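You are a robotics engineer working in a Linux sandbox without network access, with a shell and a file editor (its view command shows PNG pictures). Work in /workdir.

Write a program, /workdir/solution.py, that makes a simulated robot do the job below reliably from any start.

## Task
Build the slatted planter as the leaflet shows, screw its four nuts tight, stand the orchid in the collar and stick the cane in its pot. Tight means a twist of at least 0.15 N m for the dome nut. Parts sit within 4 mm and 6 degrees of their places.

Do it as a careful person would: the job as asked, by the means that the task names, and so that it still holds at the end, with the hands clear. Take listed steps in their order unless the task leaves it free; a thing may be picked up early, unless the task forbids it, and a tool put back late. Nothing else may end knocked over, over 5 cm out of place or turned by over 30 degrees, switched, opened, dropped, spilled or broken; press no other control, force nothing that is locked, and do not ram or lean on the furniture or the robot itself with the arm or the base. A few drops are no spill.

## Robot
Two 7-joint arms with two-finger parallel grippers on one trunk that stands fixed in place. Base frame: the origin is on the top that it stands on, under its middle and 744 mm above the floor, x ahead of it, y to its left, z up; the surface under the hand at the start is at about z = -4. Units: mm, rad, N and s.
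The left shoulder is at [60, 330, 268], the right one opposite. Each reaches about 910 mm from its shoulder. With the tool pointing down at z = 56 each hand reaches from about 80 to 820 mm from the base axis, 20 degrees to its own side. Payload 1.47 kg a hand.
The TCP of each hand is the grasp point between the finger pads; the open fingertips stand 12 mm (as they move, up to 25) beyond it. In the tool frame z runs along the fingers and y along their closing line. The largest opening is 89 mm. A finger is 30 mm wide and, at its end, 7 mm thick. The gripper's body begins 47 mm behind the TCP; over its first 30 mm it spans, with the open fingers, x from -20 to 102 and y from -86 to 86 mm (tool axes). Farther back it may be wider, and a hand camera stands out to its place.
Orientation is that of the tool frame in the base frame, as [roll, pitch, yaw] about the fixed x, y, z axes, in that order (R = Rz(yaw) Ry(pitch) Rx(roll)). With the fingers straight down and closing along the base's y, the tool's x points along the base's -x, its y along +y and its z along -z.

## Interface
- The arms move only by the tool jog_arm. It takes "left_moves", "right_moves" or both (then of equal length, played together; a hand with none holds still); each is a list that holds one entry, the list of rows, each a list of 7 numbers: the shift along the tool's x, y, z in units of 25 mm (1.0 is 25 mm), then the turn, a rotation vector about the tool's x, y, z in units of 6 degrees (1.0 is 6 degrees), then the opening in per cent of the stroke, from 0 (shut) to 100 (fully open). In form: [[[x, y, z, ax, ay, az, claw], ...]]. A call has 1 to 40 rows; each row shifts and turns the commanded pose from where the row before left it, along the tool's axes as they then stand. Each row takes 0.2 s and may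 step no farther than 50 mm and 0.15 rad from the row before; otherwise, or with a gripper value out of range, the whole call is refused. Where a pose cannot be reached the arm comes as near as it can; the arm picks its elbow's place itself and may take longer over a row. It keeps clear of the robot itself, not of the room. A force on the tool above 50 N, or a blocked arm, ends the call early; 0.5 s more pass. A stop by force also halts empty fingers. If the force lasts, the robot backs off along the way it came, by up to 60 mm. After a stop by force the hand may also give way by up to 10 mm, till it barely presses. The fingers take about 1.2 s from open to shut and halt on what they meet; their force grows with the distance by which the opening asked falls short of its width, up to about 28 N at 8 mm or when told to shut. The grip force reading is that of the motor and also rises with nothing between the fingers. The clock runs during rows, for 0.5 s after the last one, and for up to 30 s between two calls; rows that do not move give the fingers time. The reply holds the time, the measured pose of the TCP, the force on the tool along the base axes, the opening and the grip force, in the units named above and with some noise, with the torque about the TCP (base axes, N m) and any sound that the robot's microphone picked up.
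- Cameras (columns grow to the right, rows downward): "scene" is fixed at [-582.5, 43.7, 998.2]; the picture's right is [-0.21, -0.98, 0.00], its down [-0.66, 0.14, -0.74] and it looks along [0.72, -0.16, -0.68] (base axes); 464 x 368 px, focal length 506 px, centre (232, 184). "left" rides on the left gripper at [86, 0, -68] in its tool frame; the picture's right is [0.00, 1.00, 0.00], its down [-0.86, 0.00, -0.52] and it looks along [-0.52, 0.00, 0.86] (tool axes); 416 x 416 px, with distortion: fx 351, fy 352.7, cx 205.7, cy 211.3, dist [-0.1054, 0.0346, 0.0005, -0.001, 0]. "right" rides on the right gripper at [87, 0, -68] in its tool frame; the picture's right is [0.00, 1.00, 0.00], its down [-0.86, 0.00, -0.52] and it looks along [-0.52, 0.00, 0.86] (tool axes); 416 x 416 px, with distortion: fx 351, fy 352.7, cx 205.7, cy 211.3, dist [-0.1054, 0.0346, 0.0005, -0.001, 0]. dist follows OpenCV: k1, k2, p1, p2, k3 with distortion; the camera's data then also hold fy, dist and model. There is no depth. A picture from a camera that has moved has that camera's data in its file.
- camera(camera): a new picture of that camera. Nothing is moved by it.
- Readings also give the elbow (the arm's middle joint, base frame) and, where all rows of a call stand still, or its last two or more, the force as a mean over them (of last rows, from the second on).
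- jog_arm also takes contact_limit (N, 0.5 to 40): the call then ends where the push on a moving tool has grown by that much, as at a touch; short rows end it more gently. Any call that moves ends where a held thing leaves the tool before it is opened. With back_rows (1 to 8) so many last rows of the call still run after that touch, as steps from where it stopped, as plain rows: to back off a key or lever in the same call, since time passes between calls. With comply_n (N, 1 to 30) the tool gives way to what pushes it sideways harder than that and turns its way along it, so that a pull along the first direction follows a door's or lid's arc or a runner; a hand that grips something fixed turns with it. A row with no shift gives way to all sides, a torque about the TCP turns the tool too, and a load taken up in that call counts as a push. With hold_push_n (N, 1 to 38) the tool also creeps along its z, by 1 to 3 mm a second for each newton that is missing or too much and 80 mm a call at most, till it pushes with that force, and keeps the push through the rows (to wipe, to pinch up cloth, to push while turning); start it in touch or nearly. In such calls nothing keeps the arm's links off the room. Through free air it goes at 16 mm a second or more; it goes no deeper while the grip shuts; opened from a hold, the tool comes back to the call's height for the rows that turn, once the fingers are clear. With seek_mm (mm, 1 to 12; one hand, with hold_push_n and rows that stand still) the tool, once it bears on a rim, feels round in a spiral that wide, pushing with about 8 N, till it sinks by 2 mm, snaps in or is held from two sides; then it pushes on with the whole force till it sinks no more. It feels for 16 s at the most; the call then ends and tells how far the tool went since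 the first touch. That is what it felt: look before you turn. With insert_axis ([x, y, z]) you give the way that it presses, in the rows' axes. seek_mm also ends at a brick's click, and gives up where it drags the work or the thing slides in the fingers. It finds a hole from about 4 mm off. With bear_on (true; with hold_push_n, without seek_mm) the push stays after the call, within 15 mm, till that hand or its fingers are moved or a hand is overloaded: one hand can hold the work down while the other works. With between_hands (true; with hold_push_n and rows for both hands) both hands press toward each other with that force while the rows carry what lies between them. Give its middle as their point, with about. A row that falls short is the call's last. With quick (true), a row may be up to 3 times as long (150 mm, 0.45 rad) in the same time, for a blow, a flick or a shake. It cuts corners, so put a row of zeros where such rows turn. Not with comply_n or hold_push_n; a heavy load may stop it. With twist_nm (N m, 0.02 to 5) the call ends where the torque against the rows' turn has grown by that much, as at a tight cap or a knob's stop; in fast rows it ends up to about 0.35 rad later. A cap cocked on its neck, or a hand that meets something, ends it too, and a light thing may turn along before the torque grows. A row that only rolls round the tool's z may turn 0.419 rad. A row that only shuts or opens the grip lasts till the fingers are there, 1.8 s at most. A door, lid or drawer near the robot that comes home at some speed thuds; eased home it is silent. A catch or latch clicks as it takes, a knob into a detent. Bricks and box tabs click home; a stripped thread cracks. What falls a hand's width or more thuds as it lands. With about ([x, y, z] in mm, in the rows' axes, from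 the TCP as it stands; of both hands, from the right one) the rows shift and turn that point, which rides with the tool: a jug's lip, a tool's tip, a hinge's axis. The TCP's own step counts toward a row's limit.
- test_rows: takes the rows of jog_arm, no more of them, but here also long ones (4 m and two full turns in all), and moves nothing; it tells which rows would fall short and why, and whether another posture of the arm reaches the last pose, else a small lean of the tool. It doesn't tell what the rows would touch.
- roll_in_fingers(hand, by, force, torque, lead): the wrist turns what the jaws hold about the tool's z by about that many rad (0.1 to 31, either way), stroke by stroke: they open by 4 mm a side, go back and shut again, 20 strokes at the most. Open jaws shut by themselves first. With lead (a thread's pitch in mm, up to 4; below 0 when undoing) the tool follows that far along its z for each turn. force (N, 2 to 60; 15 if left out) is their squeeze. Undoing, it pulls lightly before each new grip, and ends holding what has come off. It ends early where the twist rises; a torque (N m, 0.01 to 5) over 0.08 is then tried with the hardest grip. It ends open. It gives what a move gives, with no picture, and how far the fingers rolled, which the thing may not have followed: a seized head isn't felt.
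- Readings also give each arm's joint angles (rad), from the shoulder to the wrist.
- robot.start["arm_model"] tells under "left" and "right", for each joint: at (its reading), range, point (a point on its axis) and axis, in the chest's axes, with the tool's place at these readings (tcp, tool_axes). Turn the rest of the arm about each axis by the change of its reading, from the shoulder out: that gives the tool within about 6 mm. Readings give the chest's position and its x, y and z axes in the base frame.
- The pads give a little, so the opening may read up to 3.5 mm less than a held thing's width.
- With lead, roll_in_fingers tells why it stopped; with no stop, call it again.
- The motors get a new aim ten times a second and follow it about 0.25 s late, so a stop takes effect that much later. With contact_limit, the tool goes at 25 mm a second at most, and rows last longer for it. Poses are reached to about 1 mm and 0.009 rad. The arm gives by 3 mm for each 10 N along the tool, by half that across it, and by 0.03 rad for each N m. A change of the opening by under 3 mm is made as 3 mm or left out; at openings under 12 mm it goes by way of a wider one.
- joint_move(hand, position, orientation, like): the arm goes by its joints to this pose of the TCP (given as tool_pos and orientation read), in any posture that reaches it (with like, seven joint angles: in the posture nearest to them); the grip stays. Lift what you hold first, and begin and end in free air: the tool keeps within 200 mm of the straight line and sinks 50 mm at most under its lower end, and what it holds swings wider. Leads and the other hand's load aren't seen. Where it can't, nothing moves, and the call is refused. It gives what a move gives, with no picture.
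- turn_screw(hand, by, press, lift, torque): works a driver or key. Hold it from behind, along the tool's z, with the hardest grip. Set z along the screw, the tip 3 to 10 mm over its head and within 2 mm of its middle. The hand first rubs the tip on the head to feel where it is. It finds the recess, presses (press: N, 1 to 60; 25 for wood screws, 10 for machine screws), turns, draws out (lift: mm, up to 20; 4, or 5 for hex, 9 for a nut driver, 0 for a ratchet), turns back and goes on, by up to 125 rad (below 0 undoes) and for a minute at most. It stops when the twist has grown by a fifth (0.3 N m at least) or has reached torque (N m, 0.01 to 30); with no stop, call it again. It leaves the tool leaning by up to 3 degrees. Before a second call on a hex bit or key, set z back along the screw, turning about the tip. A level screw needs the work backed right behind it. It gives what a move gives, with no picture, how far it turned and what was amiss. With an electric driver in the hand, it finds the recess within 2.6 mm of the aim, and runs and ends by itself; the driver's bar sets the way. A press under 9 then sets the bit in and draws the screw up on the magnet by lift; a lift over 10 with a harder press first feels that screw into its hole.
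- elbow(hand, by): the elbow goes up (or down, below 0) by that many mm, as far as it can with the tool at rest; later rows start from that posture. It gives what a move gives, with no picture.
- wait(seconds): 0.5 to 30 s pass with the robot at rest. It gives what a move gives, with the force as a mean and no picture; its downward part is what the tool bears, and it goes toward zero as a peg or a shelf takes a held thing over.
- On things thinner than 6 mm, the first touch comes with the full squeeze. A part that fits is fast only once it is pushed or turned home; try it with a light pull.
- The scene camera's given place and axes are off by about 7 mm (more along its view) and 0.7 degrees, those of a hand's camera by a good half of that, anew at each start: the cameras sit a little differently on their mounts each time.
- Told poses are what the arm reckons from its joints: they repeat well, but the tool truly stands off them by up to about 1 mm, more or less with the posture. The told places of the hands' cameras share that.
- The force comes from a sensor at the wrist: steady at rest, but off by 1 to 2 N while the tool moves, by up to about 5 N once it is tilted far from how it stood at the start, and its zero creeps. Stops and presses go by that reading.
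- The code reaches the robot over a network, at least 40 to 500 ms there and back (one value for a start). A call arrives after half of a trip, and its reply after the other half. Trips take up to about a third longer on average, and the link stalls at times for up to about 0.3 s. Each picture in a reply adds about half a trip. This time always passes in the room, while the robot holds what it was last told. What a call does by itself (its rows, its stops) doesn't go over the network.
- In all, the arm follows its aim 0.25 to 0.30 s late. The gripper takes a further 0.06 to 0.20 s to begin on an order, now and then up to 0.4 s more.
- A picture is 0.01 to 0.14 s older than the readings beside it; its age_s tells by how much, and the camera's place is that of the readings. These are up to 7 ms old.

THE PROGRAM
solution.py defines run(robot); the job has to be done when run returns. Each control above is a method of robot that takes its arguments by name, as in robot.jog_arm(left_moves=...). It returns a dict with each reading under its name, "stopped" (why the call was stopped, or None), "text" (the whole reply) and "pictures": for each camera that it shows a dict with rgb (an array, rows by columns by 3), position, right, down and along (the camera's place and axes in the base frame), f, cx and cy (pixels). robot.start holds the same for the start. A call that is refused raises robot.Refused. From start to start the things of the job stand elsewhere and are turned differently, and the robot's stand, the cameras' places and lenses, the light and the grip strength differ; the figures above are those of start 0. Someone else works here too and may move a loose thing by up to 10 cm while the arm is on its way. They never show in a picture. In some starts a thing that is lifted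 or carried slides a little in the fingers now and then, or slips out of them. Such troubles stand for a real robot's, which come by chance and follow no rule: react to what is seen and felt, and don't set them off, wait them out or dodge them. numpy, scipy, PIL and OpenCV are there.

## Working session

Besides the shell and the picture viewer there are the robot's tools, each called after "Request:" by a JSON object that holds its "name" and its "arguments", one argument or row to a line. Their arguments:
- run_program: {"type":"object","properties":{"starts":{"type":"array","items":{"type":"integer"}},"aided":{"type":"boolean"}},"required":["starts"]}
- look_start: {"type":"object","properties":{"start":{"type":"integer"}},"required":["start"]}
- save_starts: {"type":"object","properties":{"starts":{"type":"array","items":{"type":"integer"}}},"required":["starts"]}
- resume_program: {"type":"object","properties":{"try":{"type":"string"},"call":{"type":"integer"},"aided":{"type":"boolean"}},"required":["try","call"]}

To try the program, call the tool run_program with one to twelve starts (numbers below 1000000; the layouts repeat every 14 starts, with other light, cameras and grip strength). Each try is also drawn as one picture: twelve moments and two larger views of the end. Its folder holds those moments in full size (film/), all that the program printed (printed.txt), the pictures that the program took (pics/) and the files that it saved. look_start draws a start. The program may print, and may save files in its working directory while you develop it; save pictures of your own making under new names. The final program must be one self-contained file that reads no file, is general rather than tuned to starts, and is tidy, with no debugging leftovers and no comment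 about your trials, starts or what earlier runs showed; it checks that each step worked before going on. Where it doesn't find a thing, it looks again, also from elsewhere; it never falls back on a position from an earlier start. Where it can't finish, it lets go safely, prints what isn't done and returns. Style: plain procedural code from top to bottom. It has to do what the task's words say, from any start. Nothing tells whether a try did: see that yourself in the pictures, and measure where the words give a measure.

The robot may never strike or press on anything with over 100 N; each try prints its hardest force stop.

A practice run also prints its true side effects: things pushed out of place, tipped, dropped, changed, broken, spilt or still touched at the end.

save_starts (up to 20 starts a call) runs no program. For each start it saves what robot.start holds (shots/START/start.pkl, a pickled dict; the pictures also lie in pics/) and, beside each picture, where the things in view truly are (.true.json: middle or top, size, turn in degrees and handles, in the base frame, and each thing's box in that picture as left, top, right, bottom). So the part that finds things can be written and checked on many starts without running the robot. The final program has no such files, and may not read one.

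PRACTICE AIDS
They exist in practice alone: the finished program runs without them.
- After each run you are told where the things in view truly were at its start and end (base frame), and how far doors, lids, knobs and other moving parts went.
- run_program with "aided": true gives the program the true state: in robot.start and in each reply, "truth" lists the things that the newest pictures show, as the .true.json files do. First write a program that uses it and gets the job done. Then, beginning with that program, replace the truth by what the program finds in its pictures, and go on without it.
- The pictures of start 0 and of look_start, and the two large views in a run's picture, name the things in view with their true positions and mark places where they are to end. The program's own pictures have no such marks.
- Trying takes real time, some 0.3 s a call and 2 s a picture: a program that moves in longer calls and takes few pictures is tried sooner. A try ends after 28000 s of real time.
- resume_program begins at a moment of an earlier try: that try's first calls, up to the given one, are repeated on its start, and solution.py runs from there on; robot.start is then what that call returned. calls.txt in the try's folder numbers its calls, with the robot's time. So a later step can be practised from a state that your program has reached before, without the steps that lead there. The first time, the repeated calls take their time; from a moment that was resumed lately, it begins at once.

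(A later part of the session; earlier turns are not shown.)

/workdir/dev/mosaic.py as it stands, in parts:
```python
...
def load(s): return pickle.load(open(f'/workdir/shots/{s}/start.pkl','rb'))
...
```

Request:
{"name": "run_program", "arguments": {
  "starts": [0,1,2,3,4,5,6],
  "aided": true
}}

```text
start 0: the program ran to its end; ended at 45 s after 40 calls; force stops 0; side effects: none; picture: runs/005_start0/film.png
truly, at the start (base frame, mm): planter frame middle [486.0, -164.0, 49.0], turned -51.0 degrees; dark slat middle [375.0, -366.0, 3.0], turned -36.0 degrees; dark slat middle [383.0, -76.0, 3.0], turned 54.0 degrees; pale slat middle [526.0, -286.0, 3.0], turned 45.0 degrees; pale slat middle [575.0, -302.0, 3.0], turned 49.0 degrees; dark slat middle [410.0, 71.0, 3.0], turned -43.0 degrees; dark slat middle [206.0, 164.0, 3.0], turned -126.0 degrees; pale slat middle [553.0, -468.0, 3.0], turned 48.0 degrees; pale slat middle [617.0, -526.0, 3.0], turned 36.0 degrees; dark slat middle [264.0, -76.0, 3.0], turned 30.0 degrees; dark slat middle [101.0, -62.0, 3.0], turned 38.0 degrees; potted orchid middle [793.0, -323.0, 99.0], turned -6.0 degrees; orchid cane middle [755.0, -454.0, 65.0], turned -53.0 degrees; dome nut middle [204.0, -236.0, 5.0], turned 156.0 degrees; dome nut middle [126.0, 172.0, 5.0], turned -82.0 degrees; dome nut middle [349.0, 70.0, 5.0], turned -63.0 degrees
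truly, at the end (base frame, mm): planter frame middle [486.0, -164.0, 49.0], turned -51.0 degrees; dark slat middle [375.0, -366.0, 3.0], turned -36.0 degrees; dark slat middle [383.0, -76.0, 3.0], turned 54.0 degrees; pale slat middle [526.0, -286.0, 3.0], turned 45.0 degrees; pale slat middle [575.0, -302.0, 3.0], turned 49.0 degrees; dark slat middle [410.0, 71.0, 3.0], turned -43.0 degrees; dark slat middle [206.0, 164.0, 3.0], turned -126.0 degrees; pale slat middle [553.0, -468.0, 3.0], turned 48.0 degrees; pale slat middle [617.0, -526.0, 3.0], turned 36.0 degrees; dark slat middle [264.0, -76.0, 3.0], turned 30.0 degrees; dark slat middle [101.0, -62.0, 3.0], turned 38.0 degrees; potted orchid middle [793.0, -323.0, 99.0], turned -6.0 degrees; orchid cane middle [755.0, -454.0, 65.0], turned -53.0 degrees; dome nut middle [204.0, -236.0, 5.0], turned 156.0 degrees; dome nut middle [126.0, 172.0, 5.0], turned -82.0 degrees; dome nut middle [349.0, 70.0, 5.0], turned -63.0 degrees

start 1: the program ran to its end; ended at 66 s after 52 calls; force stops 0; side effects: none; picture: runs/005_start1/film.png
truly, at the start (base frame, mm): planter frame middle [314.0, -157.0, 44.0], turned -119.0 degrees; dark slat middle [97.0, -132.0, -2.0], turned -144.0 degrees; dark slat middle [129.0, -2.0, -2.0], turned -45.0 degrees; pale slat middle [231.0, -279.0, -2.0], turned -4.0 degrees; pale slat middle [313.0, -338.0, -2.0], turned 164.0 degrees; dark slat middle [302.0, 144.0, -2.0], turned -41.0 degrees; dark slat middle [445.0, 304.0, -2.0], turned -74.0 degrees; dark slat middle [534.0, 129.0, -2.0], turned -131.0 degrees; dark slat middle [277.0, 233.0, -2.0], turned 170.0 degrees; potted orchid middle [387.0, -462.0, 94.0], turned 167.0 degrees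; orchid cane middle [163.0, -530.0, 60.0], turned -65.0 degrees; dome nut middle [354.0, -20.0, 0.0], turned 7.0 degrees; dome nut middle [161.0, 217.0, 0.0], turned 11.0 degrees; dome nut middle [392.0, 55.0, 0.0], turned 137.0 degrees; leaflet middle [566.0, -182.0, 124.0], turned -92.0 degrees
truly, at the end (base frame, mm): dark slat middle [97.0, -132.0, -2.0], turned -144.0 degrees; dark slat middle [129.0, -2.0, -2.0], turned -45.0 degrees; pale slat middle [231.0, -279.0, -2.0], turned -4.0 degrees; pale slat middle [313.0, -338.0, -2.0], turned 164.0 degrees; dark slat middle [302.0, 144.0, -2.0], turned -41.0 degrees; dark slat middle [445.0, 304.0, -2.0], turned -74.0 degrees; pale slat middle [380.0, -582.0, -2.0], turned 9.0 degrees; pale slat middle [219.0, -430.0, -2.0], turned -6.0 degrees; dark slat middle [534.0, 129.0, -2.0], turned -131.0 degrees; dark slat middle [277.0, 233.0, -2.0], turned 170.0 degrees; potted orchid middle [387.0, -462.0, 94.0], turned 167.0 degrees; orchid cane middle [163.0, -530.0, 60.0], turned -65.0 degrees; dome nut middle [191.0, 329.0, 0.0], turned -88.0 degrees; dome nut middle [161.0, 217.0, 0.0], turned 11.0 degrees; dome nut middle [392.0, 55.0, 0.0], turned 137.0 degrees

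start 2: the program ran to its end; ended at 52 s after 52 calls; force stops 0; side effects: none; picture: runs/005_start2/film.png
truly, at the start (base frame, mm): planter frame middle [242.0, -114.0, 49.0], turned 106.0 degrees; dark slat middle [248.0, 11.0, 4.0], turned -174.0 degrees; dark slat middle [328.0, 54.0, 4.0], turned 1.0 degrees; pale slat middle [314.0, -291.0, 4.0], turned 32.0 degrees; pale slat middle [428.0, -63.0, 4.0], turned 104.0 degrees; dark slat middle [323.0, 113.0, 4.0], turned -178.0 degrees; dark slat middle [326.0, 165.0, 4.0], turned 0.0 degrees; pale slat middle [338.0, -386.0, 4.0], turned -178.0 degrees; pale slat middle [561.0, -436.0, 4.0], turned -10.0 degrees; dark slat middle [253.0, 221.0, 4.0], turned 18.0 degrees; dark slat middle [528.0, 168.0, 4.0], turned 176.0 degrees; potted orchid middle [467.0, -325.0, 100.0], turned -90.0 degrees; orchid cane middle [345.0, -537.0, 66.0], turned -111.0 degrees; dome nut middle [366.0, 11.0, 6.0], turned -110.0 degrees; dome nut middle [547.0, 121.0, 6.0], turned 101.0 degrees; dome nut middle [370.0, -132.0, 6.0], turned -40.0 degrees
truly, at the end (base frame, mm): planter frame middle [242.0, -114.0, 49.0], turned 106.0 degrees; dark slat middle [248.0, 11.0, 4.0], turned -174.0 degrees; dark slat middle [328.0, 54.0, 4.0], turned 1.0 degrees; pale slat middle [314.0, -291.0, 4.0], turned 32.0 degrees; pale slat middle [428.0, -63.0, 4.0], turned 104.0 degrees; dark slat middle [323.0, 113.0, 4.0], turned -178.0 degrees; dark slat middle [326.0, 165.0, 4.0], turned 0.0 degrees; pale slat middle [338.0, -386.0, 4.0], turned -178.0 degrees; pale slat middle [561.0, -436.0, 4.0], turned -10.0 degrees; dark slat middle [253.0, 221.0, 4.0], turned 18.0 degrees; dark slat middle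 [528.0, 168.0, 4.0], turned 176.0 degrees; potted orchid middle [467.0, -325.0, 100.0], turned -90.0 degrees; orchid cane middle [345.0, -537.0, 66.0], turned -111.0 degrees; dome nut middle [366.0, 11.0, 6.0], turned -110.0 degrees; dome nut middle [547.0, 121.0, 6.0], turned 101.0 degrees; dome nut middle [370.0, -132.0, 6.0], turned -40.0 degrees

start 3: the program ran to its end; ended at 54 s after 52 calls; force stops 0; side effects: none; picture: runs/005_start3/film.png
truly, at the start (base frame, mm): planter frame middle [478.0, 143.0, 49.0], turned 175.0 degrees; dark slat middle [261.0, 347.0, 4.0], turned 131.0 degrees; dark slat middle [290.0, 214.0, 4.0], turned 133.0 degrees; pale slat middle [258.0, 138.0, 4.0], turned -8.0 degrees; pale slat middle [420.0, -35.0, 4.0], turned -14.0 degrees; dark slat middle [288.0, 498.0, 4.0], turned -81.0 degrees; dark slat middle [488.0, 433.0, 4.0], turned 168.0 degrees; pale slat middle [262.0, 90.0, 4.0], turned 161.0 degrees; pale slat middle [232.0, -108.0, 4.0], turned -11.0 degrees; dark slat middle [597.0, 320.0, 4.0], turned -106.0 degrees; dark slat middle [342.0, 685.0, 4.0], turned -26.0 degrees; potted orchid middle [529.0, -214.0, 100.0], turned 62.0 degrees; orchid cane middle [392.0, -232.0, 66.0], turned -89.0 degrees; dome nut middle [672.0, 443.0, 6.0], turned 96.0 degrees; dome nut middle [493.0, 318.0, 6.0], turned -171.0 degrees; dome nut middle [567.0, 504.0, 6.0], turned -83.0 degrees
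truly, at the end (base frame, mm): planter frame middle [478.0, 143.0, 49.0], turned 175.0 degrees; dark slat middle [261.0, 347.0, 4.0], turned 131.0 degrees; dark slat middle [290.0, 214.0, 4.0], turned 133.0 degrees; pale slat middle [258.0, 138.0, 4.0], turned -8.0 degrees; pale slat middle [420.0, -35.0, 4.0], turned -14.0 degrees; dark slat middle [288.0, 498.0, 4.0], turned -81.0 degrees; dark slat middle [488.0, 433.0, 4.0], turned 168.0 degrees; pale slat middle [262.0, 90.0, 4.0], turned 161.0 degrees; pale slat middle [232.0, -108.0, 4.0], turned -11.0 degrees; dark slat middle [597.0, 320.0, 4.0], turned -106.0 degrees; dark slat middle [342.0, 685.0, 4.0], turned -26.0 degrees; potted orchid middle [529.0, -214.0, 100.0], turned 62.0 degrees; orchid cane middle [392.0, -232.0, 66.0], turned -89.0 degrees; dome nut middle [672.0, 443.0, 6.0], turned 96.0 degrees; dome nut middle [493.0, 318.0, 6.0], turned -171.0 degrees; dome nut middle [567.0, 504.0, 6.0], turned -83.0 degrees

start 4: the program ran to its end; ended at 42 s after 40 calls; force stops 0; side effects: none; picture: runs/005_start4/film.png
truly, at the start (base frame, mm): planter frame middle [544.0, -59.0, 52.0], turned 115.0 degrees; dark slat middle [335.0, -119.0, 6.0], turned 162.0 degrees; dark slat middle [481.0, 124.0, 6.0], turned 136.0 degrees; pale slat middle [739.0, 230.0, 6.0], turned 102.0 degrees; pale slat middle [670.0, -7.0, 6.0], turned 100.0 degrees; dark slat middle [250.0, 87.0, 6.0], turned 98.0 degrees; dark slat middle [218.0, 245.0, 6.0], turned -118.0 degrees; pale slat middle [634.0, 171.0, 6.0], turned -79.0 degrees; pale slat middle [813.0, -10.0, 6.0], turned -105.0 degrees; dark slat middle [111.0, -90.0, 6.0], turned 110.0 degrees; dark slat middle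 [189.0, -9.0, 6.0], turned 88.0 degrees; potted orchid middle [844.0, 320.0, 102.0], turned 41.0 degrees; orchid cane middle [874.0, 201.0, 68.0], turned 27.0 degrees; dome nut middle [190.0, 139.0, 8.0], turned 0.0 degrees; dome nut middle [528.0, 241.0, 8.0], turned 164.0 degrees; dome nut middle [373.0, 136.0, 8.0], turned 54.0 degrees
truly, at the end (base frame, mm): planter frame middle [544.0, -59.0, 52.0], turned 115.0 degrees; dark slat middle [335.0, -119.0, 6.0], turned 162.0 degrees; dark slat middle [481.0, 124.0, 6.0], turned 136.0 degrees; pale slat middle [739.0, 230.0, 6.0], turned 102.0 degrees; pale slat middle [670.0, -7.0, 6.0], turned 100.0 degrees; dark slat middle [250.0, 87.0, 6.0], turned 98.0 degrees; dark slat middle [218.0, 245.0, 6.0], turned -118.0 degrees; pale slat middle [634.0, 171.0, 6.0], turned -79.0 degrees; pale slat middle [813.0, -10.0, 6.0], turned -105.0 degrees; dark slat middle [111.0, -90.0, 6.0], turned 110.0 degrees; dark slat middle [189.0, -9.0, 6.0], turned 88.0 degrees; potted orchid middle [844.0, 320.0, 102.0], turned 41.0 degrees; orchid cane middle [874.0, 201.0, 68.0], turned 27.0 degrees; dome nut middle [190.0, 139.0, 8.0], turned 0.0 degrees; dome nut middle [528.0, 241.0, 8.0], turned 164.0 degrees; dome nut middle [373.0, 136.0, 8.0], turned 54.0 degrees

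start 5: the program ran to its end; ended at 81 s after 52 calls; force stops 0; side effects: none; picture: runs/005_start5/film.png
truly, at the start (base frame, mm): planter frame middle [427.0, -111.0, 45.0], turned 91.0 degrees; dark slat middle [406.0, 241.0, 0.0], turned -91.0 degrees; dark slat middle [563.0, -101.0, 0.0], turned -84.0 degrees; pale slat middle [298.0, -317.0, 0.0], turned 136.0 degrees; pale slat middle [674.0, -448.0, 0.0], turned -8.0 degrees; dark slat middle [261.0, 346.0, 0.0], turned -162.0 degrees; dark slat middle [527.0, 261.0, 0.0], turned -106.0 degrees; pale slat middle [168.0, -459.0, 0.0], turned -112.0 degrees; pale slat middle [395.0, -402.0, 0.0], turned 0.0 degrees; dark slat middle [342.0, 75.0, 0.0], turned 116.0 degrees; dark slat middle [175.0, 195.0, 0.0], turned -114.0 degrees; potted orchid middle [468.0, -286.0, 96.0], turned 102.0 degrees; orchid cane middle [432.0, -537.0, 62.0], turned -57.0 degrees; dome nut middle [259.0, -208.0, 2.0], turned 37.0 degrees; dome nut middle [231.0, -160.0, 2.0], turned -42.0 degrees; dome nut middle [462.0, 131.0, 2.0], turned -14.0 degrees
truly, at the end (base frame, mm): planter frame middle [427.0, -111.0, 45.0], turned 91.0 degrees; dark slat middle [406.0, 241.0, 0.0], turned -91.0 degrees; dark slat middle [563.0, -101.0, 0.0], turned -84.0 degrees; pale slat middle [298.0, -317.0, 0.0], turned 136.0 degrees; pale slat middle [674.0, -448.0, 0.0], turned -8.0 degrees; dark slat middle [261.0, 346.0, 0.0], turned -162.0 degrees; dark slat middle [527.0, 261.0, 0.0], turned -106.0 degrees; pale slat middle [168.0, -459.0, 0.0], turned -112.0 degrees; pale slat middle [395.0, -402.0, 0.0], turned 0.0 degrees; dark slat middle [342.0, 75.0, 0.0], turned 116.0 degrees; dark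 slat middle [175.0, 195.0, 0.0], turned -114.0 degrees; potted orchid middle [468.0, -286.0, 96.0], turned 102.0 degrees; orchid cane middle [432.0, -537.0, 62.0], turned -57.0 degrees; dome nut middle [259.0, -208.0, 2.0], turned 37.0 degrees; dome nut middle [231.0, -160.0, 2.0], turned -42.0 degrees; dome nut middle [462.0, 131.0, 2.0], turned -14.0 degrees

start 6: the program ran to its end; ended at 71 s after 52 calls; force stops 0; side effects: none; picture: runs/005_start6/film.png
truly, at the start (base frame, mm): planter frame middle [259.0, -313.0, 43.0], turned -94.0 degrees; dark slat middle [577.0, -39.0, -2.0], turned -144.0 degrees; dark slat middle [136.0, -98.0, -2.0], turned -64.0 degrees; pale slat middle [383.0, -394.0, -2.0], turned -110.0 degrees; pale slat middle [264.0, -479.0, -2.0], turned -8.0 degrees; dark slat middle [462.0, 82.0, -2.0], turned 167.0 degrees; pale slat middle [-3.0, -608.0, -2.0], turned -84.0 degrees; pale slat middle [59.0, -480.0, -2.0], turned 19.0 degrees; dark slat middle [273.0, -189.0, -2.0], turned -22.0 degrees; potted orchid middle [307.0, -631.0, 94.0], turned -5.0 degrees; orchid cane middle [183.0, -640.0, 60.0], turned -103.0 degrees; dome nut middle [427.0, -207.0, 0.0], turned 20.0 degrees; dome nut middle [384.0, -58.0, 0.0], turned -42.0 degrees; dome nut middle [447.0, -100.0, 0.0], turned 18.0 degrees; leaflet middle [567.0, -351.0, 123.0], turned -101.0 degrees; cane holder middle [181.0, -637.0, 8.0], turned -103.0 degrees
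truly, at the end (base frame, mm): planter frame middle [259.0, -313.0, 43.0], turned -94.0 degrees; dark slat middle [577.0, -39.0, -2.0], turned -144.0 degrees; dark slat middle [136.0, -98.0, -2.0], turned -64.0 degrees; pale slat middle [383.0, -394.0, -2.0], turned -110.0 degrees; pale slat middle [264.0, -479.0, -2.0], turned -8.0 degrees; dark slat middle [462.0, 82.0, -2.0], turned 167.0 degrees; dark slat middle [208.0, 25.0, -2.0], turned -55.0 degrees; pale slat middle [-3.0, -608.0, -2.0], turned -84.0 degrees; pale slat middle [59.0, -480.0, -2.0], turned 19.0 degrees; dark slat middle [273.0, -189.0, -2.0], turned -22.0 degrees; dark slat middle [321.0, 192.0, -2.0], turned -39.0 degrees; potted orchid middle [307.0, -631.0, 94.0], turned -5.0 degrees; orchid cane middle [183.0, -640.0, 60.0], turned -103.0 degrees; dome nut middle [427.0, -207.0, 0.0], turned 20.0 degrees; dome nut middle [384.0, -58.0, 0.0], turned -42.0 degrees; dome nut middle [447.0, -100.0, 0.0], turned 18.0 degrees
```

Request:
{"name": "run_program", "arguments": {
  "starts": [7,8,9,10,11,12,13],
  "aided": true
}}

```text
start 7: the program ran to its end; ended at 72 s after 52 calls; force stops 0; side effects: none; picture: runs/006_start7/film.png
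truly, at the start (base frame, mm): planter frame middle [332.0, -203.0, 45.0], turned 0.0 degrees; dark slat middle [205.0, -6.0, -1.0], turned -27.0 degrees; dark slat middle [291.0, 50.0, -1.0], turned -2.0 degrees; pale slat middle [192.0, -142.0, -1.0], turned 83.0 degrees; pale slat middle [243.0, -302.0, -1.0], turned -6.0 degrees; dark slat middle [314.0, 325.0, -1.0], turned 174.0 degrees; dark slat middle [426.0, -86.0, -1.0], turned -23.0 degrees; pale slat middle [222.0, -340.0, -1.0], turned -5.0 degrees; pale slat middle [218.0, -428.0, -1.0], turned -24.0 degrees; dark slat middle [519.0, 168.0, -1.0], turned -34.0 degrees; dark slat middle [204.0, 285.0, -1.0], turned 159.0 degrees; potted orchid middle [446.0, -465.0, 95.0], turned 55.0 degrees; orchid cane middle [189.0, -514.0, 61.0], turned -114.0 degrees; dome nut middle [276.0, 129.0, 1.0], turned 44.0 degrees; dome nut middle [464.0, 258.0, 1.0], turned -163.0 degrees; dome nut middle [611.0, 85.0, 1.0], turned 83.0 degrees
truly, at the end (base frame, mm): planter frame middle [332.0, -203.0, 45.0], turned 0.0 degrees; dark slat middle [205.0, -6.0, -1.0], turned -27.0 degrees; dark slat middle [291.0, 50.0, -1.0], turned -2.0 degrees; pale slat middle [192.0, -142.0, -1.0], turned 83.0 degrees; pale slat middle [243.0, -302.0, -1.0], turned -6.0 degrees; dark slat middle [314.0, 325.0, -1.0], turned 174.0 degrees; dark slat middle [426.0, -86.0, -1.0], turned -23.0 degrees; pale slat middle [222.0, -340.0, -1.0], turned -5.0 degrees; pale slat middle [218.0, -428.0, -1.0], turned -24.0 degrees; dark slat middle [519.0, 168.0, -1.0], turned -34.0 degrees; dark slat middle [204.0, 285.0, -1.0], turned 159.0 degrees; potted orchid middle [446.0, -465.0, 95.0], turned 55.0 degrees; orchid cane middle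 [189.0, -514.0, 61.0], turned -114.0 degrees; dome nut middle [276.0, 129.0, 1.0], turned 44.0 degrees; dome nut middle [464.0, 258.0, 1.0], turned -163.0 degrees; dome nut middle [611.0, 85.0, 1.0], turned 83.0 degrees

start 8: the program ran to its end; ended at 66 s after 52 calls; force stops 0; side effects: none; picture: runs/006_start8/film.png
truly, at the start (base frame, mm): planter frame middle [467.0, -45.0, 48.0], turned 158.0 degrees; dark slat middle [190.0, 140.0, 3.0], turned -35.0 degrees; dark slat middle [372.0, 144.0, 3.0], turned -103.0 degrees; pale slat middle [247.0, -138.0, 3.0], turned -178.0 degrees; pale slat middle [475.0, -253.0, 3.0], turned 36.0 degrees; dark slat middle [236.0, -22.0, 3.0], turned -76.0 degrees; dark slat middle [256.0, 383.0, 3.0], turned 112.0 degrees; pale slat middle [343.0, -514.0, 3.0], turned 13.0 degrees; pale slat middle [207.0, -320.0, 3.0], turned -55.0 degrees; dark slat middle [557.0, 282.0, 3.0], turned 95.0 degrees; dark slat middle [449.0, 368.0, 3.0], turned -178.0 degrees; potted orchid middle [526.0, -403.0, 99.0], turned -166.0 degrees; orchid cane middle [324.0, -397.0, 65.0], turned -84.0 degrees; dome nut middle [309.0, 38.0, 5.0], turned 85.0 degrees; dome nut middle [325.0, -51.0, 5.0], turned 53.0 degrees; dome nut middle [337.0, 422.0, 5.0], turned -101.0 degrees
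truly, at the end (base frame, mm): planter frame middle [467.0, -45.0, 48.0], turned 158.0 degrees; dark slat middle [190.0, 140.0, 3.0], turned -35.0 degrees; dark slat middle [372.0, 144.0, 3.0], turned -103.0 degrees; pale slat middle [247.0, -138.0, 3.0], turned -178.0 degrees; pale slat middle [475.0, -253.0, 3.0], turned 36.0 degrees; dark slat middle [236.0, -22.0, 3.0], turned -76.0 degrees; dark slat middle [256.0, 383.0, 3.0], turned 112.0 degrees; pale slat middle [343.0, -514.0, 3.0], turned 13.0 degrees; pale slat middle [207.0, -320.0, 3.0], turned -55.0 degrees; dark slat middle [557.0, 282.0, 3.0], turned 95.0 degrees; dark slat middle [449.0, 368.0, 3.0], turned -178.0 degrees; potted orchid middle [526.0, -403.0, 99.0], turned -166.0 degrees; orchid cane middle [324.0, -397.0, 65.0], turned -84.0 degrees; dome nut middle [309.0, 38.0, 5.0], turned 85.0 degrees; dome nut middle [325.0, -51.0, 5.0], turned 53.0 degrees; dome nut middle [337.0, 422.0, 5.0], turned -101.0 degrees

start 9: the program ran to its end; ended at 68 s after 52 calls; force stops 0; side effects: none; picture: runs/006_start9/film.png
truly, at the start (base frame, mm): planter frame middle [415.0, -93.0, 52.0], turned 177.0 degrees; dark slat middle [192.0, -51.0, 6.0], turned 128.0 degrees; dark slat middle [293.0, 99.0, 6.0], turned 4.0 degrees; pale slat middle [205.0, -183.0, 6.0], turned 11.0 degrees; pale slat middle [571.0, -332.0, 6.0], turned -27.0 degrees; dark slat middle [282.0, 51.0, 6.0], turned -180.0 degrees; dark slat middle [375.0, 188.0, 6.0], turned 14.0 degrees; pale slat middle [285.0, -353.0, 6.0], turned 24.0 degrees; pale slat middle [299.0, -252.0, 6.0], turned -167.0 degrees; dark slat middle [199.0, 165.0, 6.0], turned 22.0 degrees; dark slat middle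 [240.0, 271.0, 6.0], turned -25.0 degrees; potted orchid middle [504.0, -479.0, 102.0], turned -125.0 degrees; orchid cane middle [259.0, -454.0, 68.0], turned -93.0 degrees; dome nut middle [397.0, 63.0, 8.0], turned 86.0 degrees; dome nut middle [275.0, 361.0, 8.0], turned -15.0 degrees; dome nut middle [486.0, 95.0, 8.0], turned 148.0 degrees
truly, at the end (base frame, mm): planter frame middle [415.0, -93.0, 52.0], turned 177.0 degrees; dark slat middle [192.0, -51.0, 6.0], turned 128.0 degrees; dark slat middle [293.0, 99.0, 6.0], turned 4.0 degrees; pale slat middle [205.0, -183.0, 6.0], turned 11.0 degrees; pale slat middle [571.0, -332.0, 6.0], turned -27.0 degrees; dark slat middle [282.0, 51.0, 6.0], turned -180.0 degrees; dark slat middle [375.0, 188.0, 6.0], turned 14.0 degrees; pale slat middle [285.0, -353.0, 6.0], turned 24.0 degrees; pale slat middle [299.0, -252.0, 6.0], turned -167.0 degrees; dark slat middle [199.0, 165.0, 6.0], turned 22.0 degrees; dark slat middle [240.0, 271.0, 6.0], turned -25.0 degrees; potted orchid middle [504.0, -479.0, 102.0], turned -125.0 degrees; orchid cane middle [259.0, -454.0, 68.0], turned -93.0 degrees; dome nut middle [397.0, 63.0, 8.0], turned 86.0 degrees; dome nut middle [275.0, 361.0, 8.0], turned -15.0 degrees; dome nut middle [486.0, 95.0, 8.0], turned 148.0 degrees

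start 10: the program ran to its end; ended at 69 s after 52 calls; force stops 0; side effects: none; picture: runs/006_start10/film.png
truly, at the start (base frame, mm): planter frame middle [328.0, -191.0, 44.0], turned 176.0 degrees; dark slat middle [346.0, -52.0, -2.0], turned -5.0 degrees; dark slat middle [485.0, -183.0, -2.0], turned 90.0 degrees; pale slat middle [310.0, -301.0, -2.0], turned -3.0 degrees; pale slat middle [350.0, -369.0, -2.0], turned 177.0 degrees; dark slat middle [383.0, 85.0, -2.0], turned -13.0 degrees; dark slat middle [479.0, 244.0, -2.0], turned -83.0 degrees; pale slat middle [313.0, -625.0, -2.0], turned 3.0 degrees; pale slat middle [180.0, -371.0, -2.0], turned 64.0 degrees; dark slat middle [213.0, 99.0, -2.0], turned -133.0 degrees; potted orchid middle [471.0, -550.0, 94.0], turned -88.0 degrees; orchid cane middle [336.0, -519.0, 60.0], turned -98.0 degrees; dome nut middle [452.0, -297.0, 0.0], turned -87.0 degrees; dome nut middle [485.0, -73.0, 0.0], turned 164.0 degrees; dome nut middle [589.0, 61.0, 0.0], turned -122.0 degrees; dome nut middle [212.0, -93.0, 0.0], turned 157.0 degrees
truly, at the end (base frame, mm): planter frame middle [328.0, -191.0, 44.0], turned 176.0 degrees; dark slat middle [346.0, -52.0, -2.0], turned -5.0 degrees; dark slat middle [485.0, -183.0, -2.0], turned 90.0 degrees; pale slat middle [310.0, -301.0, -2.0], turned -3.0 degrees; pale slat middle [350.0, -369.0, -2.0], turned 177.0 degrees; dark slat middle [383.0, 85.0, -2.0], turned -13.0 degrees; dark slat middle [479.0, 244.0, -2.0], turned -83.0 degrees; pale slat middle [313.0, -625.0, -2.0], turned 3.0 degrees; pale slat middle [180.0, -371.0, -2.0], turned 64.0 degrees; dark slat middle [213.0, 99.0, -2.0], turned -133.0 degrees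; dark slat middle [279.0, 265.0, -2.0], turned -171.0 degrees; potted orchid middle [471.0, -550.0, 94.0], turned -88.0 degrees; orchid cane middle [336.0, -519.0, 60.0], turned -98.0 degrees; dome nut middle [452.0, -297.0, 0.0], turned -87.0 degrees; dome nut middle [485.0, -73.0, 0.0], turned 164.0 degrees; dome nut middle [589.0, 61.0, 0.0], turned -122.0 degrees

start 11: the program ran to its end; ended at 70 s after 52 calls; force stops 0; side effects: none; picture: runs/006_start11/film.png
truly, at the start (base frame, mm): planter frame middle [378.0, -192.0, 53.0], turned -98.0 degrees; dark slat middle [229.0, -169.0, 7.0], turned 91.0 degrees; dark slat middle [328.0, 15.0, 7.0], turned 2.0 degrees; pale slat middle [317.0, -320.0, 7.0], turned 6.0 degrees; pale slat middle [344.0, -615.0, 7.0], turned 23.0 degrees; dark slat middle [363.0, -62.0, 7.0], turned -23.0 degrees; dark slat middle [315.0, 87.0, 7.0], turned -7.0 degrees; pale slat middle [313.0, -389.0, 7.0], turned -1.0 degrees; pale slat middle [184.0, -428.0, 7.0], turned -2.0 degrees; dark slat middle [310.0, 134.0, 7.0], turned 0.0 degrees; dark slat middle [148.0, 96.0, 7.0], turned -140.0 degrees; potted orchid middle [571.0, -575.0, 103.0], turned 167.0 degrees; orchid cane middle [414.0, -521.0, 69.0], turned -100.0 degrees; dome nut middle [486.0, 43.0, 9.0], turned -162.0 degrees; dome nut middle [491.0, -283.0, 9.0], turned 140.0 degrees; dome nut middle [511.0, -18.0, 9.0], turned -177.0 degrees
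truly, at the end (base frame, mm): planter frame middle [378.0, -192.0, 53.0], turned -98.0 degrees; dark slat middle [229.0, -169.0, 7.0], turned 91.0 degrees; dark slat middle [328.0, 15.0, 7.0], turned 2.0 degrees; pale slat middle [317.0, -320.0, 7.0], turned 6.0 degrees; pale slat middle [344.0, -615.0, 7.0], turned 23.0 degrees; dark slat middle [363.0, -62.0, 7.0], turned -23.0 degrees; dark slat middle [315.0, 87.0, 7.0], turned -7.0 degrees; pale slat middle [313.0, -389.0, 7.0], turned -1.0 degrees; pale slat middle [184.0, -428.0, 7.0], turned -2.0 degrees; dark slat middle [310.0, 134.0, 7.0], turned 0.0 degrees; dark slat middle [148.0, 96.0, 7.0], turned -140.0 degrees; potted orchid middle [571.0, -575.0, 103.0], turned 167.0 degrees; orchid cane middle [414.0, -521.0, 69.0], turned -100.0 degrees; dome nut middle [486.0, 43.0, 9.0], turned -162.0 degrees; dome nut middle [491.0, -283.0, 9.0], turned 140.0 degrees; dome nut middle [511.0, -18.0, 9.0], turned -177.0 degrees

start 12: the program ran to its end; ended at 73 s after 52 calls; force stops 0; side effects: none; picture: runs/006_start12/film.png
truly, at the start (base frame, mm): planter frame middle [291.0, -83.0, 52.0], turned 158.0 degrees; dark slat middle [251.0, 49.0, 6.0], turned 2.0 degrees; dark slat middle [262.0, 97.0, 6.0], turned 6.0 degrees; pale slat middle [389.0, -207.0, 6.0], turned 7.0 degrees; pale slat middle [342.0, -520.0, 6.0], turned -147.0 degrees; dark slat middle [293.0, 155.0, 6.0], turned -174.0 degrees; dark slat middle [260.0, 201.0, 6.0], turned 3.0 degrees; pale slat middle [204.0, -245.0, 6.0], turned -17.0 degrees; pale slat middle [217.0, -364.0, 6.0], turned 7.0 degrees; dark slat middle [344.0, 274.0, 6.0], turned -170.0 degrees; dark slat middle [369.0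, 409.0, 6.0], turned 40.0 degrees; potted orchid middle [500.0, -372.0, 102.0], turned 164.0 degrees; orchid cane middle [286.0, -430.0, 68.0], turned -75.0 degrees; dome nut middle [362.0, -260.0, 8.0], turned 143.0 degrees; dome nut middle [387.0, 66.0, 8.0], turned -179.0 degrees; dome nut middle [487.0, 311.0, 8.0], turned -21.0 degrees
truly, at the end (base frame, mm): planter frame middle [291.0, -83.0, 52.0], turned 158.0 degrees; dark slat middle [251.0, 49.0, 6.0], turned 2.0 degrees; dark slat middle [262.0, 97.0, 6.0], turned 6.0 degrees; pale slat middle [389.0, -207.0, 6.0], turned 7.0 degrees; pale slat middle [342.0, -520.0, 6.0], turned -147.0 degrees; dark slat middle [293.0, 155.0, 6.0], turned -174.0 degrees; dark slat middle [260.0, 201.0, 6.0], turned 3.0 degrees; pale slat middle [204.0, -245.0, 6.0], turned -17.0 degrees; pale slat middle [217.0, -364.0, 6.0], turned 7.0 degrees; dark slat middle [344.0, 274.0, 6.0], turned -170.0 degrees; dark slat middle [369.0, 409.0, 6.0], turned 40.0 degrees; potted orchid middle [500.0, -372.0, 102.0], turned 164.0 degrees; orchid cane middle [286.0, -430.0, 68.0], turned -75.0 degrees; dome nut middle [362.0, -260.0, 8.0], turned 143.0 degrees; dome nut middle [387.0, 66.0, 8.0], turned -179.0 degrees; dome nut middle [487.0, 311.0, 8.0], turned -21.0 degrees

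start 13: the program ran to its end; ended at 74 s after 52 calls; force stops 0; side effects: none; picture: runs/006_start13/film.png
truly, at the start (base frame, mm): planter frame middle [351.0, 247.0, 51.0], turned -92.0 degrees; dark slat middle [329.0, 369.0, 5.0], turned -6.0 degrees; dark slat middle [327.0, 421.0, 5.0], turned -4.0 degrees; pale slat middle [438.0, 45.0, 5.0], turned 22.0 degrees; pale slat middle [172.0, 229.0, 5.0], turned -81.0 degrees; dark slat middle [423.0, 657.0, 5.0], turned -65.0 degrees; dark slat middle [369.0, 526.0, 5.0], turned 4.0 degrees; pale slat middle [136.0, 67.0, 5.0], turned 13.0 degrees; pale slat middle [334.0, -39.0, 5.0], turned -3.0 degrees; dark slat middle [353.0, 481.0, 5.0], turned -4.0 degrees; dark slat middle [248.0, 620.0, 5.0], turned -100.0 degrees; potted orchid middle [553.0, -62.0, 101.0], turned 11.0 degrees; orchid cane middle [387.0, -127.0, 67.0], turned -84.0 degrees; dome nut middle [470.0, 220.0, 7.0], turned -91.0 degrees; dome nut middle [529.0, 523.0, 7.0], turned 35.0 degrees; dome nut middle [483.0, 280.0, 7.0], turned -128.0 degrees
truly, at the end (base frame, mm): planter frame middle [351.0, 247.0, 51.0], turned -92.0 degrees; dark slat middle [329.0, 369.0, 5.0], turned -6.0 degrees; dark slat middle [327.0, 421.0, 5.0], turned -4.0 degrees; pale slat middle [438.0, 45.0, 5.0], turned 22.0 degrees; pale slat middle [172.0, 229.0, 5.0], turned -81.0 degrees; dark slat middle [423.0, 657.0, 5.0], turned -65.0 degrees; dark slat middle [369.0, 526.0, 5.0], turned 4.0 degrees; pale slat middle [136.0, 67.0, 5.0], turned 13.0 degrees; pale slat middle [334.0, -39.0, 5.0], turned -3.0 degrees; dark slat middle [353.0, 481.0, 5.0], turned -4.0 degrees; dark slat middle [248.0, 620.0, 5.0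], turned -100.0 degrees; potted orchid middle [553.0, -62.0, 101.0], turned 11.0 degrees; orchid cane middle [387.0, -127.0, 67.0], turned -84.0 degrees; dome nut middle [470.0, 220.0, 7.0], turned -91.0 degrees; dome nut middle [529.0, 523.0, 7.0], turned 35.0 degrees; dome nut middle [483.0, 280.0, 7.0], turned -128.0 degrees
```

```bash
cd /workdir; grep -E "refused|stopped" runs/00[56]*/printed.txt | cut -c1-260; python3 - <<'EOF'
import pickle,glob,collections
for s in range(14):
    d=pickle.load(open(glob.glob(f'/workdir/runs/00[56]_start{s}/survey.pkl')[0],'rb'))
    c=collections.Counter(t['name'] for t in d['truth'])
    print(s,len(d['views']),c['dark slat'],c['pale slat'],c['dome nut'],[(t['name'],t['centre'],t['yaw']) for t in d['truth'] if t['name'] not in('dark slat','pale slat','dome nut','planter frame','potted orchid','orchid cane')])
EOF
```

```text
0 20 6 4 3 []
1 26 6 4 4 [('leaflet', [566.0, -182.0, 124.0], -92.0)]
2 26 6 4 3 []
3 26 6 4 3 []
4 20 6 4 3 []
5 26 6 4 4 []
6 26 6 4 4 [('leaflet', [567.0, -351.0, 123.0], -101.0), ('cane holder', [181.0, -637.0, 8.0], -103.0)]
7 26 6 4 3 []
8 26 6 4 3 []
9 26 6 4 4 []
10 26 6 4 4 [('cane holder', [334.0, -517.0, 8.0], -98.0)]
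11 26 6 4 4 []
12 26 6 4 4 []
13 26 6 4 3 []
```

```bash
cd /workdir && python3 - <<'EOF'
import pickle,glob,numpy as np,cv2
from scipy.spatial.transform import Rotation as Rot
np.set_printoptions(precision=2,suppress=True,linewidth=200)
for s in range(14):
    d=pickle.load(open(glob.glob(f'/workdir/runs/00[56]_start{s}/survey.pkl')[0],'rb'))
    out=[]
    for h in ('left','right'):
        V=[v for v in d['views'] if v['cam']==h]
        T=np.array([v['R'].T@(v['position']-v['p']) for v in V])
        A=np.array([Rot.from_matrix(v['R'].T@np.column_stack([v['right'],v['down'],v['along']])).as_euler('xyz',degrees=True) for v in V])
        if s<3: print(s,h,T.mean(0),T.std(0),A.mean(0),A.std(0))
        # colours
        cols={}
        for v in V:
            K=np.array([[v['f'],0,v['cx']],[0,v['fy'],v['cy']],[0,0,1]]);Rc=np.array([v['right'],v['down'],v['along']])
            def col(P,name):
                c=Rc@(P-v['position'])
                if c[2]<50 or max(abs(c[:2]/c[2]))>.55: return
                u=cv2.projectPoints(c[None],np.zeros(3),np.zeros(3),K,v['dist'])[0].ravel().round().astype(int)
                if u[1]>260 and abs(u[0]-206)>110: return
                cols.setdefault(name,[]).append(v['rgb'][u[1]-1:u[1]+2,u[0]-1:u[0]+2].mean((0,1)))
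            for t in d['truth']:
                P=np.array(t['centre'])
                if 'slat' in t['name']:
                    col(P+[0,0,7],t['name'][:4]); a=np.radians(t['yaw']); col(P+[110*np.cos(a),110*np.sin(a),-7],'table')
                if 'nut' in t['name']: col(P,'nut')
                if 'cane'==t['name'][-4:]: col(P+[0,0,55],'cane')
                if 'potted' in t['name']:
                    a=np.radians(t['yaw']); col(P+[13*np.cos(a),13*np.sin(a),-65],'pot')
            cols.setdefault('finger',[]).append(v['rgb'][370:390,20:40].mean((0,1)))
        print(s,h[0],' '.join('%s %s'%(k,np.median(cols[k],0).round().astype(int)) for k in sorted(cols)))
EOF
```

```text
0 left [ 85.54  -1.37 -67.06] [0.13 0.13 0.17] [-31.12   0.01  90.01] [0.06 0.03 0.08]
0 l dark [107  75  63] finger [45 38 34] nut [139 109  57] pale [153 130 103] table [135 128 103]
0 right [ 87.19  -0.2  -67.87] [0.16 0.15 0.43] [-31.15   0.    90.  ] [0.04 0.05 0.06]
0 r cane [ 88 113  55] dark [84 66 53] finger [40 43 36] nut [136 122  45] pale [178 143  94] pot [81 67 28] table [102 119  85]
1 left [ 85.5   -1.46 -67.17] [0.19 0.13 0.38] [-31.13  -0.    90.06] [0.08 0.09 0.09]
1 l dark [74 66 47] finger [33 38 33] nut [99 93 51] pale [82 80 48] pot [91 57 42] table [127 146 114]
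1 right [ 87.2   -0.1  -67.72] [0.18 0.21 0.11] [-31.14  -0.02  90.05] [0.08 0.09 0.07]
1 r cane [109 125  58] dark [90 74 46] finger [41 44 35] nut [135 101  33] pale [169 141  73] pot [122  73  45] table [131 145 104]
2 left [ 85.47  -1.46 -67.13] [0.1  0.16 0.37] [-31.15   0.01  89.97] [0.08 0.08 0.07]
2 l dark [91 65 52] finger [34 35 32] nut [132 108  40] pale [184 132  84] pot [109  64  41] table [105 115  82]
2 right [ 87.27  -0.14 -67.85] [0.14 0.21 0.19] [-31.12   0.    89.99] [0.07 0.09 0.04]
2 r cane [126 132  74] dark [93 76 54] finger [35 35 30] nut [115  99  45] pale [189 150  89] pot [114  72  47] table [116 125  87]
3 l dark [100  76  65] finger [48 48 43] nut [129 110  44] pale [182 142 106] pot [133  72  37] table [130 149 116]
3 r cane [118 137  64] dark [93 73 59] finger [40 43 35] nut [160 137  49] pale [169 134  94] pot [146  81  42] table [107 129  93]
4 l cane [ 77 100  44] dark [93 79 72] finger [34 41 41] nut [184 165  93] pale [184 155 117] pot [105  58  48] table [107 134 109]
4 r cane [ 99 107  74] dark [86 63 54] finger [37 37 35] nut [104  91  51] pale [195 144 107] pot [127  60  48] table [111 119  94]
5 l cane [ 97 109  84] dark [89 70 62] finger [32 34 32] nut [114 105  64] pale [103 113  88] pot [110  61  35] table [ 97 108  84]
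5 r cane [ 89 101  55] dark [101  72  64] finger [42 41 37] nut [176 132  57] pale [216 154 105] pot [132  71  34] table [110 120  88]
6 l dark [77 62 44] finger [33 35 31] nut [157 126  50] pale [152 124  74] pot [103  62  41] table [106 129 102]
6 r cane [64 74 37] dark [77 60 42] finger [35 36 29] nut [110  85  33] pale [168 127  75] pot [79 58 41] table [118 135 101]
7 l dark [93 75 65] finger [46 50 51] nut [181 147  79] pale [178 148 108] pot [139  86  63] table [104 119 111]
7 r cane [101 110  67] dark [90 78 66] finger [22 22 23] nut [155 124  80] pale [167 128  85] pot [134  75  51] table [ 99 108  94]
8 l dark [77 59 40] finger [43 45 37] nut [197 160  88] pale [162 135  79] table [122 145 109]
8 r cane [110 118  56] dark [75 56 39] finger [35 35 31] nut [167 127  66] pale [150 114  64] pot [100  57  32] table [112 122  99]
9 l dark [85 70 56] finger [34 36 35] nut [165 140  64] pale [147 122  90] pot [119  62  47] table [ 99 114  95]
9 r cane [ 94 104  67] dark [77 64 51] finger [32 32 30] nut [108  90  36] pale [140 116  78] pot [117  65  43] table [ 92 103  87]
10 l dark [93 65 57] finger [46 45 42] nut [159 118  67] pale [178 138 110] pot [131  79  47] table [120 132 107]
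10 r cane [105 128  60] dark [77 54 45] finger [35 37 32] nut [170 134  69] pale [184 135  94] pot [122  75  42] table [110 132 101]
11 l cane [73 90 49] dark [70 56 44] finger [42 45 41] nut [119 107  46] pale [72 57 34] pot [80 48 32] table [101 124  95]
11 r cane [114 128  71] dark [86 76 63] finger [41 41 41] nut [155 132  65] pale [167 126  84] pot [115  63  42] table [120 138 117]
12 l dark [83 66 53] finger [32 35 33] nut [96 76 30] pale [159 128  80] table [105 122  99]
12 r cane [ 93 113  68] dark [75 59 43] finger [31 33 32] nut [116  90  40] pale [157 122  76] pot [100  61  38] table [104 116  93]
13 l cane [76 91 54] dark [74 57 42] finger [36 37 33] nut [156 129  53] pale [146 123  79] pot [92 60 34] table [83 99 73]
13 r cane [74 87 62] dark [88 66 59] finger [40 42 42] nut [191 148  76] pale [171 124  92] pot [119  74  53] table [ 98 110  90]
```

```bash
cd /workdir && cat > dev/cam.py <<'EOF'
import numpy as np, cv2, pickle, glob
from scipy.spatial.transform import Rotation as Rot
def survey(s): return pickle.load(open(glob.glob(f'/workdir/runs/00[56]_start{s}/survey.pkl')[0],'rb'))
def campose(v,fix=np.zeros(6)):
    A=np.column_stack([v['right'],v['down'],v['along']])
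    return v['position']+A@fix[:3], A@Rot.from_rotvec(fix[3:]).as_matrix()
def project(v,P,fix=np.zeros(6)):
    c,A=campose(v,fix)
    q=(P-c)@A
    z=np.maximum(q[...,2],1e-3);x=q[...,0]/z;y=q[...,1]/z
    k1,k2,p1,p2,_=v.get('dist',np.zeros(5));r=np.minimum(x*x+y*y,4)
    g=1+k1*r+k2*r*r
    u=x*g+2*p1*x*y+p2*(r+2*x*x);w=y*g+p1*(r+2*y*y)+2*p2*x*y
    return np.stack([u*v['f']+v['cx'],w*v.get('fy',v['f'])+v['cy']],-1)
EOF
cat > dev/t1.py <<'EOF'
from cam import *
ims=[]
for s in (0,4,7):
    d=survey(s)
    xs=np.arange(1000,-100,-2.5);ys=np.arange(750,-750,-2.5)
    X,Y=np.meshgrid(xs,ys,indexing='ij');P=np.stack([X,Y,0*X+5],-1)
    L=[]
    for v in d['views'][:12]:
        u=project(v,P).astype('f4')
        im=v['rgb'].astype('f4').copy(); im[270:,:90]=np.nan; im[270:,325:]=np.nan
        L.append(cv2.remap(im,u[...,0],u[...,1],cv2.INTER_LINEAR,borderValue=(np.nan,)*3))
    ims.append(np.nan_to_num(np.nanmedian(L,0)))
cv2.imwrite('v.png',np.hstack(ims)[...,::-1])
ims=[]
for s,i in ((0,0),(0,5),(4,0),(7,6),(1,0),(9,7)):
    v=survey(s)['views'][i]; im=cv2.GaussianBlur(v['rgb'].astype('f4'),(0,0),0.8)[::-1,::-1]
    l=np.log(im+8); a=l[...,0]-l[...,1]; b=l[...,1]-l[...,2]
    m=(a<0)&(b>0.08)
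    a-=np.median(a[m]); b-=np.median(b[m])
    f=lambda x:cv2.applyColorMap(np.clip(x*300+80,0,255).astype('u1'),cv2.COLORMAP_TURBO)
    ims.append(cv2.resize(np.vstack([im[...,::-1].astype('u1'),f(a),f(b)]),None,fx=.75,fy=.75,interpolation=cv2.INTER_AREA))
cv2.imwrite('v2.png',np.hstack(ims))
EOF
cd dev; python3 t1.py 2>&1 | tail -1
```

```text
  f=lambda x:cv2.applyColorMap(np.clip(x*300+80,0,255).astype('u1'),cv2.COLORMAP_TURBO)
```

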